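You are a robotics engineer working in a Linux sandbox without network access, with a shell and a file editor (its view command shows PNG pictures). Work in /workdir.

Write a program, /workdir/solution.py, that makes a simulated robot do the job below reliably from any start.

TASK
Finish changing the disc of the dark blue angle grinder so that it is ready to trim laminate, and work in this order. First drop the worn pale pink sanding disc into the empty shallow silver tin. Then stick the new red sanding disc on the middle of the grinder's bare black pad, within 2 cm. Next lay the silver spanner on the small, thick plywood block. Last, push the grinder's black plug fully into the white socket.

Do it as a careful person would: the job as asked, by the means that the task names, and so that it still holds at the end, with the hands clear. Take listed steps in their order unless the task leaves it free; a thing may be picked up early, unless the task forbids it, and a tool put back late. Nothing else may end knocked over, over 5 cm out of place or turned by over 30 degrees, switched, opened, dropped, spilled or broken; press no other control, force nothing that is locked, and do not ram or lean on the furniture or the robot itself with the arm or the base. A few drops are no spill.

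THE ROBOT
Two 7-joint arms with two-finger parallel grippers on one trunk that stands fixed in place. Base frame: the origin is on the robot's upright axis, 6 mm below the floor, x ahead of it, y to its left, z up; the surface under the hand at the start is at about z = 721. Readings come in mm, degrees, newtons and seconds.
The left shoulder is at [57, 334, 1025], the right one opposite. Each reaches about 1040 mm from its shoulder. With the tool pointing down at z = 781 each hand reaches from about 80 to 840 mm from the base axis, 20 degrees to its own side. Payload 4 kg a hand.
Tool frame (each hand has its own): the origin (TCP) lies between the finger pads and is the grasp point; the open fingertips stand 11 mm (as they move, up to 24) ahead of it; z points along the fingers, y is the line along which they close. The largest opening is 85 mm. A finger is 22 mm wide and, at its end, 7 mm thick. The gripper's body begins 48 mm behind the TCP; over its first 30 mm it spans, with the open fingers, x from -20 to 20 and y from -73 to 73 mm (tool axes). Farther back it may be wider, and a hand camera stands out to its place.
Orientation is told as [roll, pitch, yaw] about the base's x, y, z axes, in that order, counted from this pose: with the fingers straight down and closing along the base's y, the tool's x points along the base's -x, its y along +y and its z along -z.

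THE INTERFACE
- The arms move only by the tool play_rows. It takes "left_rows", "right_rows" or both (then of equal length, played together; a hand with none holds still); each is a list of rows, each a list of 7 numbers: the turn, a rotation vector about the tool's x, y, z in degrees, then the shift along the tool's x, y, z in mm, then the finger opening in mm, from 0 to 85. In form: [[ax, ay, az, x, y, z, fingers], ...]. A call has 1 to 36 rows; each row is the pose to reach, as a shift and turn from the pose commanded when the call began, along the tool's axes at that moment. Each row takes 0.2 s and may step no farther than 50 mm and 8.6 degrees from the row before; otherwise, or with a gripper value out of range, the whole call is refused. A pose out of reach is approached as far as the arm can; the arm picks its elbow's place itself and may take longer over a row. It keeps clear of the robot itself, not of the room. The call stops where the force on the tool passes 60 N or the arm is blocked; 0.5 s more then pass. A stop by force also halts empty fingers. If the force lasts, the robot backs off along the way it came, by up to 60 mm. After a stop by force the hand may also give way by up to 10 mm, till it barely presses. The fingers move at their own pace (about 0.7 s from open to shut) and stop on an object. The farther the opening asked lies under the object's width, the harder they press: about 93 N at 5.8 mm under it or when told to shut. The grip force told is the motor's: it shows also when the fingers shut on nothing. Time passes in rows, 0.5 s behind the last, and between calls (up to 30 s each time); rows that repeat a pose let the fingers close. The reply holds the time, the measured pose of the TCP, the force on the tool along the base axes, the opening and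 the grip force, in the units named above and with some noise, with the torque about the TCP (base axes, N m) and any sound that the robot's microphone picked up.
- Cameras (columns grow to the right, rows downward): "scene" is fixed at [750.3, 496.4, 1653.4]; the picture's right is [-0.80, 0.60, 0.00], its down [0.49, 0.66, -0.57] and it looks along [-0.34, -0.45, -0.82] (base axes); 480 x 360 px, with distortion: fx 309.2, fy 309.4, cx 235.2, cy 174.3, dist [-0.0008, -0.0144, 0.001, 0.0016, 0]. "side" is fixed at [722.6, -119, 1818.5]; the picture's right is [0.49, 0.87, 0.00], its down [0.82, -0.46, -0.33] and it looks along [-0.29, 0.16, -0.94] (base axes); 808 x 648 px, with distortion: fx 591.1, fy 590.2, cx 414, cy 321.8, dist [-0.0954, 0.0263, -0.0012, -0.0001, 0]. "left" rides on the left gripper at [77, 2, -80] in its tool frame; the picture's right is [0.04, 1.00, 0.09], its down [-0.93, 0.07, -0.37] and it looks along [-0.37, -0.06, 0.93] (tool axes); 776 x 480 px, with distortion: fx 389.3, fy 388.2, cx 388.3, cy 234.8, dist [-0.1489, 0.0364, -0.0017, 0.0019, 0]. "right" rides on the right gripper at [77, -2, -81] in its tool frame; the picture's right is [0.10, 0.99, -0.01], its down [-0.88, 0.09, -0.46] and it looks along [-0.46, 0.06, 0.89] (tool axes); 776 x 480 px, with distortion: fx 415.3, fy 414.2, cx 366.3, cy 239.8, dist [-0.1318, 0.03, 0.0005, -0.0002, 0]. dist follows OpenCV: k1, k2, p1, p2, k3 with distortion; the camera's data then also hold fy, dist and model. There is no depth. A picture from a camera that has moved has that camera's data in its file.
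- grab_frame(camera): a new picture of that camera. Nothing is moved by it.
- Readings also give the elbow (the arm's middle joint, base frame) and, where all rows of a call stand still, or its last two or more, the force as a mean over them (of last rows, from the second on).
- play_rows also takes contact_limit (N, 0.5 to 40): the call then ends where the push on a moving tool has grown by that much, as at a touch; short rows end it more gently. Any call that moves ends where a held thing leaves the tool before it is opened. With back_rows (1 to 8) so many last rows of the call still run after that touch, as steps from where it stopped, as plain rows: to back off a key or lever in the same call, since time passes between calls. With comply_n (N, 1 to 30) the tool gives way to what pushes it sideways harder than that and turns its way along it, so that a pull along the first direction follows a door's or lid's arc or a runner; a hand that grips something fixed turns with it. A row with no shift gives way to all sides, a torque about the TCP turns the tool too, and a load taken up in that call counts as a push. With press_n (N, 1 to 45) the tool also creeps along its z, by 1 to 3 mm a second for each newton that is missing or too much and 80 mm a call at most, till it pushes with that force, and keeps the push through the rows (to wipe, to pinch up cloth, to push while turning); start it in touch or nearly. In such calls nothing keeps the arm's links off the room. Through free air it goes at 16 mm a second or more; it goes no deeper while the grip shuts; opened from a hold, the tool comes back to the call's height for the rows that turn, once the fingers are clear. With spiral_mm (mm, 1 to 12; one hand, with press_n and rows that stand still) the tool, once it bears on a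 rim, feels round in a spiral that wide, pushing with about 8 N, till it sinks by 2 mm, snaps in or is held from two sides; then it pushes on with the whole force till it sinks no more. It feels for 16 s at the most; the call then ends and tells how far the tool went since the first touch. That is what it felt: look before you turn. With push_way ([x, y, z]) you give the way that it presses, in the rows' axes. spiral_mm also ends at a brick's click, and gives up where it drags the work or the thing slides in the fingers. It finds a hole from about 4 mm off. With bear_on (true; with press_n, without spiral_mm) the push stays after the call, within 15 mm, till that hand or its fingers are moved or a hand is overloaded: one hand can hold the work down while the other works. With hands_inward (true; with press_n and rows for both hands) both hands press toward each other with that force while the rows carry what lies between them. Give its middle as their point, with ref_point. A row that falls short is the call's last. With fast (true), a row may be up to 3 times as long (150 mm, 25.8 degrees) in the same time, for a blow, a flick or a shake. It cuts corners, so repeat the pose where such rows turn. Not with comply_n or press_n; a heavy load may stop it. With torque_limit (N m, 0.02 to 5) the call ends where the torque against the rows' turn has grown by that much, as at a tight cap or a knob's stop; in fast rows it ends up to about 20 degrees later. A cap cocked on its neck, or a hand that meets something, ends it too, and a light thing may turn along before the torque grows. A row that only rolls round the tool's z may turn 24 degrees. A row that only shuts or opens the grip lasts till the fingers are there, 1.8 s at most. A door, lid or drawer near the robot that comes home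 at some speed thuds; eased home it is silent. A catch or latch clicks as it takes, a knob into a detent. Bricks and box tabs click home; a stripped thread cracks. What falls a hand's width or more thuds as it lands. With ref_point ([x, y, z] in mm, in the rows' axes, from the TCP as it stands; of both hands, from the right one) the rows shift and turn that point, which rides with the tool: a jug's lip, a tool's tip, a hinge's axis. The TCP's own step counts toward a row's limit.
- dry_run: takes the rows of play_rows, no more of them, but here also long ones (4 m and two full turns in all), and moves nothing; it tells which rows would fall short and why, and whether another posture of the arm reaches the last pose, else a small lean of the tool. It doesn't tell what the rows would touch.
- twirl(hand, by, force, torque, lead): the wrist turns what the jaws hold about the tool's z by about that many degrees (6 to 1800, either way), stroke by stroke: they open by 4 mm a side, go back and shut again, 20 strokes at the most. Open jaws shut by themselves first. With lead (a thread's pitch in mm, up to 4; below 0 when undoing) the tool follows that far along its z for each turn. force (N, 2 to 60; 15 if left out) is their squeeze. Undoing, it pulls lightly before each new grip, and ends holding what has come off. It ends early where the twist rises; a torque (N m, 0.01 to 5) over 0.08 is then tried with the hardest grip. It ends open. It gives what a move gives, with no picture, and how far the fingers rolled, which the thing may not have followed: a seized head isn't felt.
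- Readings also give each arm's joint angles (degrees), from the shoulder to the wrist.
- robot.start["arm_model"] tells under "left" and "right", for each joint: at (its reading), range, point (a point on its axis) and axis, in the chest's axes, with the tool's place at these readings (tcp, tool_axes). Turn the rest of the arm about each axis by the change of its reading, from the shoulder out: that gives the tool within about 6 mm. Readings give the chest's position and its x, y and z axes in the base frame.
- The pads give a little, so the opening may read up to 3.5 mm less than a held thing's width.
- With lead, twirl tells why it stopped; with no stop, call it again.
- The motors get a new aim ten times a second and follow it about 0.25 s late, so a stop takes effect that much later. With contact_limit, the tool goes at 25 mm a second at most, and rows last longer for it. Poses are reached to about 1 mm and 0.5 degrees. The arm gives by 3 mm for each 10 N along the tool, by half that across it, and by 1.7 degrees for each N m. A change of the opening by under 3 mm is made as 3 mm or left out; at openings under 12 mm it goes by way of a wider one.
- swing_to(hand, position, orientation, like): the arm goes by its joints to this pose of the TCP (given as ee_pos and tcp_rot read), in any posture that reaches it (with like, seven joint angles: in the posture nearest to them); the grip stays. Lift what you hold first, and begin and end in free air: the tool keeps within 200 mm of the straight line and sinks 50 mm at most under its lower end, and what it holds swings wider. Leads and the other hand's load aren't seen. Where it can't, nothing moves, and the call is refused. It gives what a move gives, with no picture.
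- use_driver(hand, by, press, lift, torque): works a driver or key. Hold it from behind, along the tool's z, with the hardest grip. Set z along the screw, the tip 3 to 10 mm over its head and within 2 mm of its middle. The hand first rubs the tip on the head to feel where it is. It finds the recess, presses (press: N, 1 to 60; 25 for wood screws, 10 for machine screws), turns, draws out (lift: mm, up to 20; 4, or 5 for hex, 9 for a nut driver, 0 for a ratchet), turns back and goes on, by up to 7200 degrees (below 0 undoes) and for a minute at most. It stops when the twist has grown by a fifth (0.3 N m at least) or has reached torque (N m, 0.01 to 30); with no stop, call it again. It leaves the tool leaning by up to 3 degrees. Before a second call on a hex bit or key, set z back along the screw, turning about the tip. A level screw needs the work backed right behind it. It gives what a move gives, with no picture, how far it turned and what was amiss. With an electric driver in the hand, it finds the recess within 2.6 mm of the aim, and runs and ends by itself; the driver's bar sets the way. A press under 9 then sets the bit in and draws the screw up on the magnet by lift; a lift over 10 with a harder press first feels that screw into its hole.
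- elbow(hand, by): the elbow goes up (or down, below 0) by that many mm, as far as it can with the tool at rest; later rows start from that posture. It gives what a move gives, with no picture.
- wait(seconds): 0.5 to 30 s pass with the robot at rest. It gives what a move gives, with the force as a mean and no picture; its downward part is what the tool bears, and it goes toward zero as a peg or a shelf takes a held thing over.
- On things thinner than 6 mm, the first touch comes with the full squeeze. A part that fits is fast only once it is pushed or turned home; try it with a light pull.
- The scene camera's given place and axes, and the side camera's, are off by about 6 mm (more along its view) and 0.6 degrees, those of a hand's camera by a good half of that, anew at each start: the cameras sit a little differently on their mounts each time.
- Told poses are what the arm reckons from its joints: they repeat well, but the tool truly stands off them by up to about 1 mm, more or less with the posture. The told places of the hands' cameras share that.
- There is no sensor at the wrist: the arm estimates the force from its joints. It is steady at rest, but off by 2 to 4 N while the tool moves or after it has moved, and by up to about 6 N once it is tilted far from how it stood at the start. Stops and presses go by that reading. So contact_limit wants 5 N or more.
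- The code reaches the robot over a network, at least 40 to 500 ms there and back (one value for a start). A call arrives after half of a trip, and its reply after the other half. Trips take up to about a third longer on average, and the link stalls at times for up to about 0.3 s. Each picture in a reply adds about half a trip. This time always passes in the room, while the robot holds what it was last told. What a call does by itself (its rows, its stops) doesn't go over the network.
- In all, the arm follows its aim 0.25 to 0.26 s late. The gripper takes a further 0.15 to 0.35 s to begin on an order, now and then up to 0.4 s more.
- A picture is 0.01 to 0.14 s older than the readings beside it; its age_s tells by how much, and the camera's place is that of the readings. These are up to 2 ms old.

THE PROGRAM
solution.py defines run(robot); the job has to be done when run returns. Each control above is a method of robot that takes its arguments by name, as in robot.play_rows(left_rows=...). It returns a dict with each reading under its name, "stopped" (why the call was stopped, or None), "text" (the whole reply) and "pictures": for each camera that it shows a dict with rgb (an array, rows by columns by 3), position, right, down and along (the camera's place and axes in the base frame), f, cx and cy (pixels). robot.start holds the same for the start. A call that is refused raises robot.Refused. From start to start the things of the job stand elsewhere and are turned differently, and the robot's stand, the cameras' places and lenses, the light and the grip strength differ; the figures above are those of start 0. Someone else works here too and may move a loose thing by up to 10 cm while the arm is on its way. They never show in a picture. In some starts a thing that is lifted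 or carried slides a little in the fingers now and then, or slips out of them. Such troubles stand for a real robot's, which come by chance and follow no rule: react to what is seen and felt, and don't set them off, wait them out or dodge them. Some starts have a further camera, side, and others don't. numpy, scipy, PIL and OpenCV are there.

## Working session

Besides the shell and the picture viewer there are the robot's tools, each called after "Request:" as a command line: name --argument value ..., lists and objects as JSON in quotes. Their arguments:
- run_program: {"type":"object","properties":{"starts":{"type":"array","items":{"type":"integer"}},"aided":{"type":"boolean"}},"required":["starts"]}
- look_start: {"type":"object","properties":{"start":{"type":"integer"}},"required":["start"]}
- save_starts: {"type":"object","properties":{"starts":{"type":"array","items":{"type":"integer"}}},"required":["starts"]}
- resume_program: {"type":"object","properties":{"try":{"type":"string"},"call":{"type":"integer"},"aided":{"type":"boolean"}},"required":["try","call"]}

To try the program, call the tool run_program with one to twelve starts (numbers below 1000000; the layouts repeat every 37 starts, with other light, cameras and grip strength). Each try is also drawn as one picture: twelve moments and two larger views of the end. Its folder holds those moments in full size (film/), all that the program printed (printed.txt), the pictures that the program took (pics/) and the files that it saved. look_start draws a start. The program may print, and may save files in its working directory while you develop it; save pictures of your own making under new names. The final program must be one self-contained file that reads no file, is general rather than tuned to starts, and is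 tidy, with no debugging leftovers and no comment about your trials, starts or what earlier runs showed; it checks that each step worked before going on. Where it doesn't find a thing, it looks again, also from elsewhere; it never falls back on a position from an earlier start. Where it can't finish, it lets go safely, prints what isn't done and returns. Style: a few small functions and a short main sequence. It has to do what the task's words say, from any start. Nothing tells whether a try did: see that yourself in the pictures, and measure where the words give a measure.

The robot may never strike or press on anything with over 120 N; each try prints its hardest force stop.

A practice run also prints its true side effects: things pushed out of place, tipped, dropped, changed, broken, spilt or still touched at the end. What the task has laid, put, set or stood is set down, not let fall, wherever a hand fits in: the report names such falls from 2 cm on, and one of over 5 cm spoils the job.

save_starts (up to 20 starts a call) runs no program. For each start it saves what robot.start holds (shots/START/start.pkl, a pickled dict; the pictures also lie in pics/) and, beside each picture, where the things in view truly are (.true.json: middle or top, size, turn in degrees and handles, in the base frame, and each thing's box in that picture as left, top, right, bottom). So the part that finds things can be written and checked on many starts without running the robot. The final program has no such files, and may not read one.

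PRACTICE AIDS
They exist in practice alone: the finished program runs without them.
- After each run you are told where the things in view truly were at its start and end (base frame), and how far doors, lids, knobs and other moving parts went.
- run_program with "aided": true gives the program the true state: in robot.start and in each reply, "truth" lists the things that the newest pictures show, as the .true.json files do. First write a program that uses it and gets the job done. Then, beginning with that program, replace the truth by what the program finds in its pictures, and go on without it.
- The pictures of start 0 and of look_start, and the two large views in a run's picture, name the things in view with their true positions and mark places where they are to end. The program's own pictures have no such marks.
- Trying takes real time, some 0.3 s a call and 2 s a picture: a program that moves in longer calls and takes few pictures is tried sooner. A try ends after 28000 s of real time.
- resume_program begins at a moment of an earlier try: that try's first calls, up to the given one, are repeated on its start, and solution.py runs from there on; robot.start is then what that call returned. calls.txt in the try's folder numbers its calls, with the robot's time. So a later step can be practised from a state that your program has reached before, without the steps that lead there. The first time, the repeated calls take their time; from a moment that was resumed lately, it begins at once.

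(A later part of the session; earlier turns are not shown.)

View /tmp/a.png

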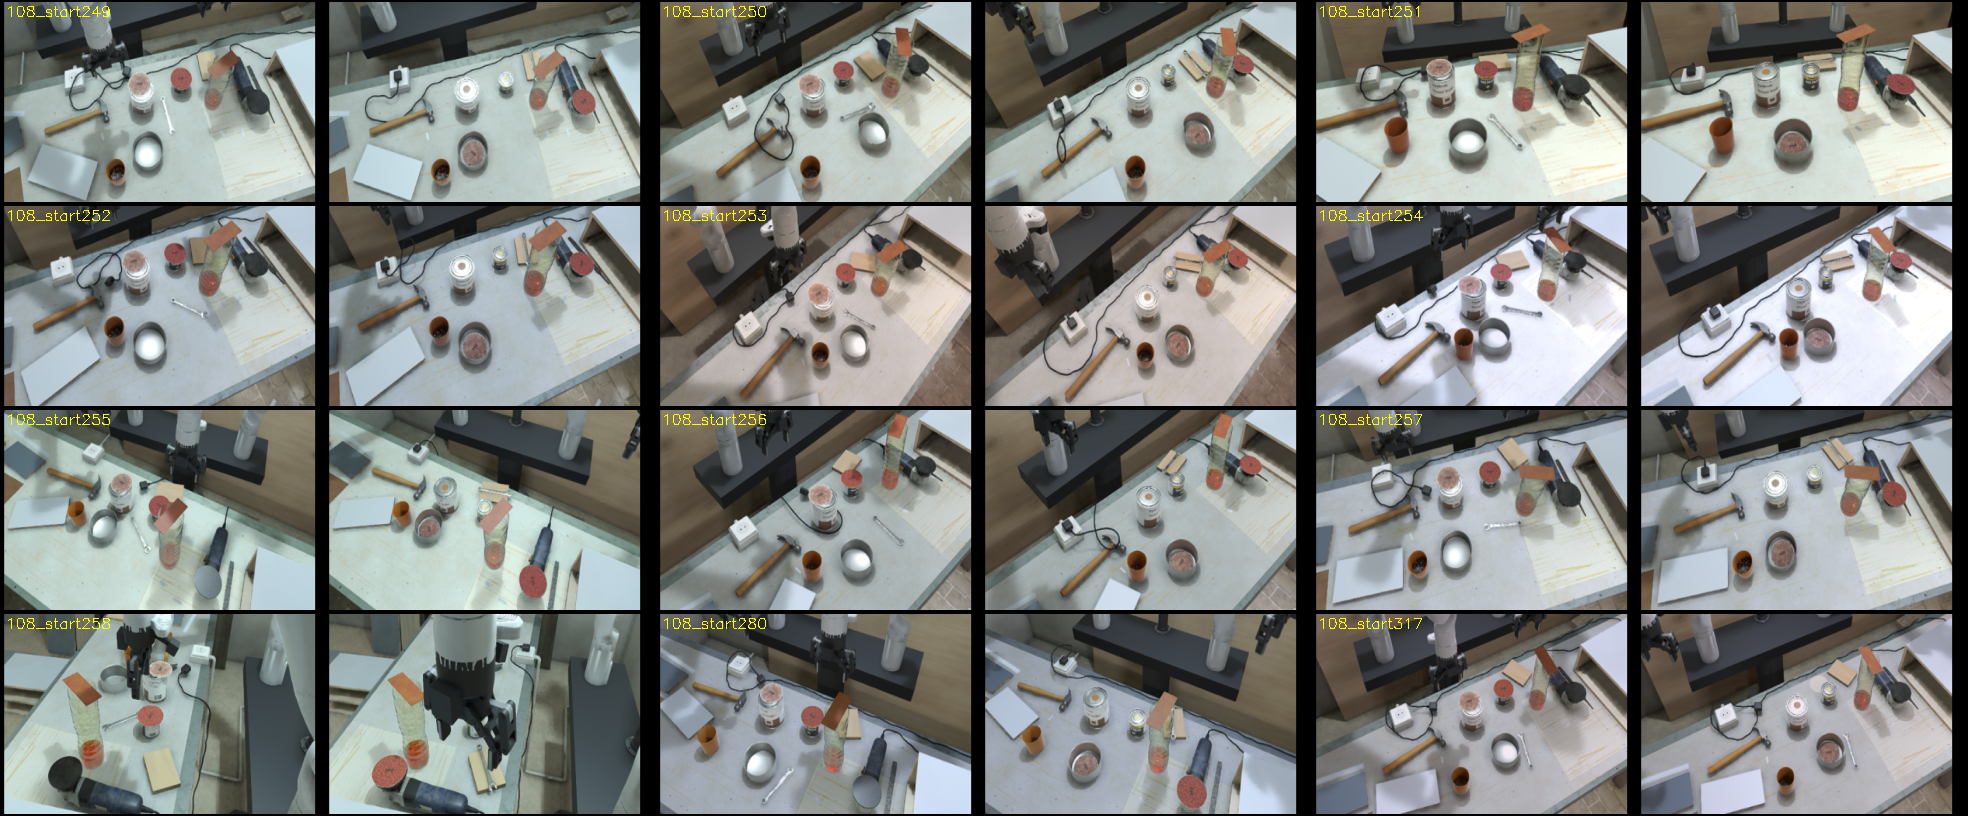

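```bash
cd /workdir && cmp solution.py runs/108_start258/solution.py && echo "identical to tested file"; grep -cE "^def run" solution.py; grep -nE "open\(|truth|pickle|imwrite|imread|print\(" solution.py
```

```text
identical to tested file
1
1331:            print(f"Not done: {', '.join(name for name, _ in STEPS[index:])} ({trouble}).")
```

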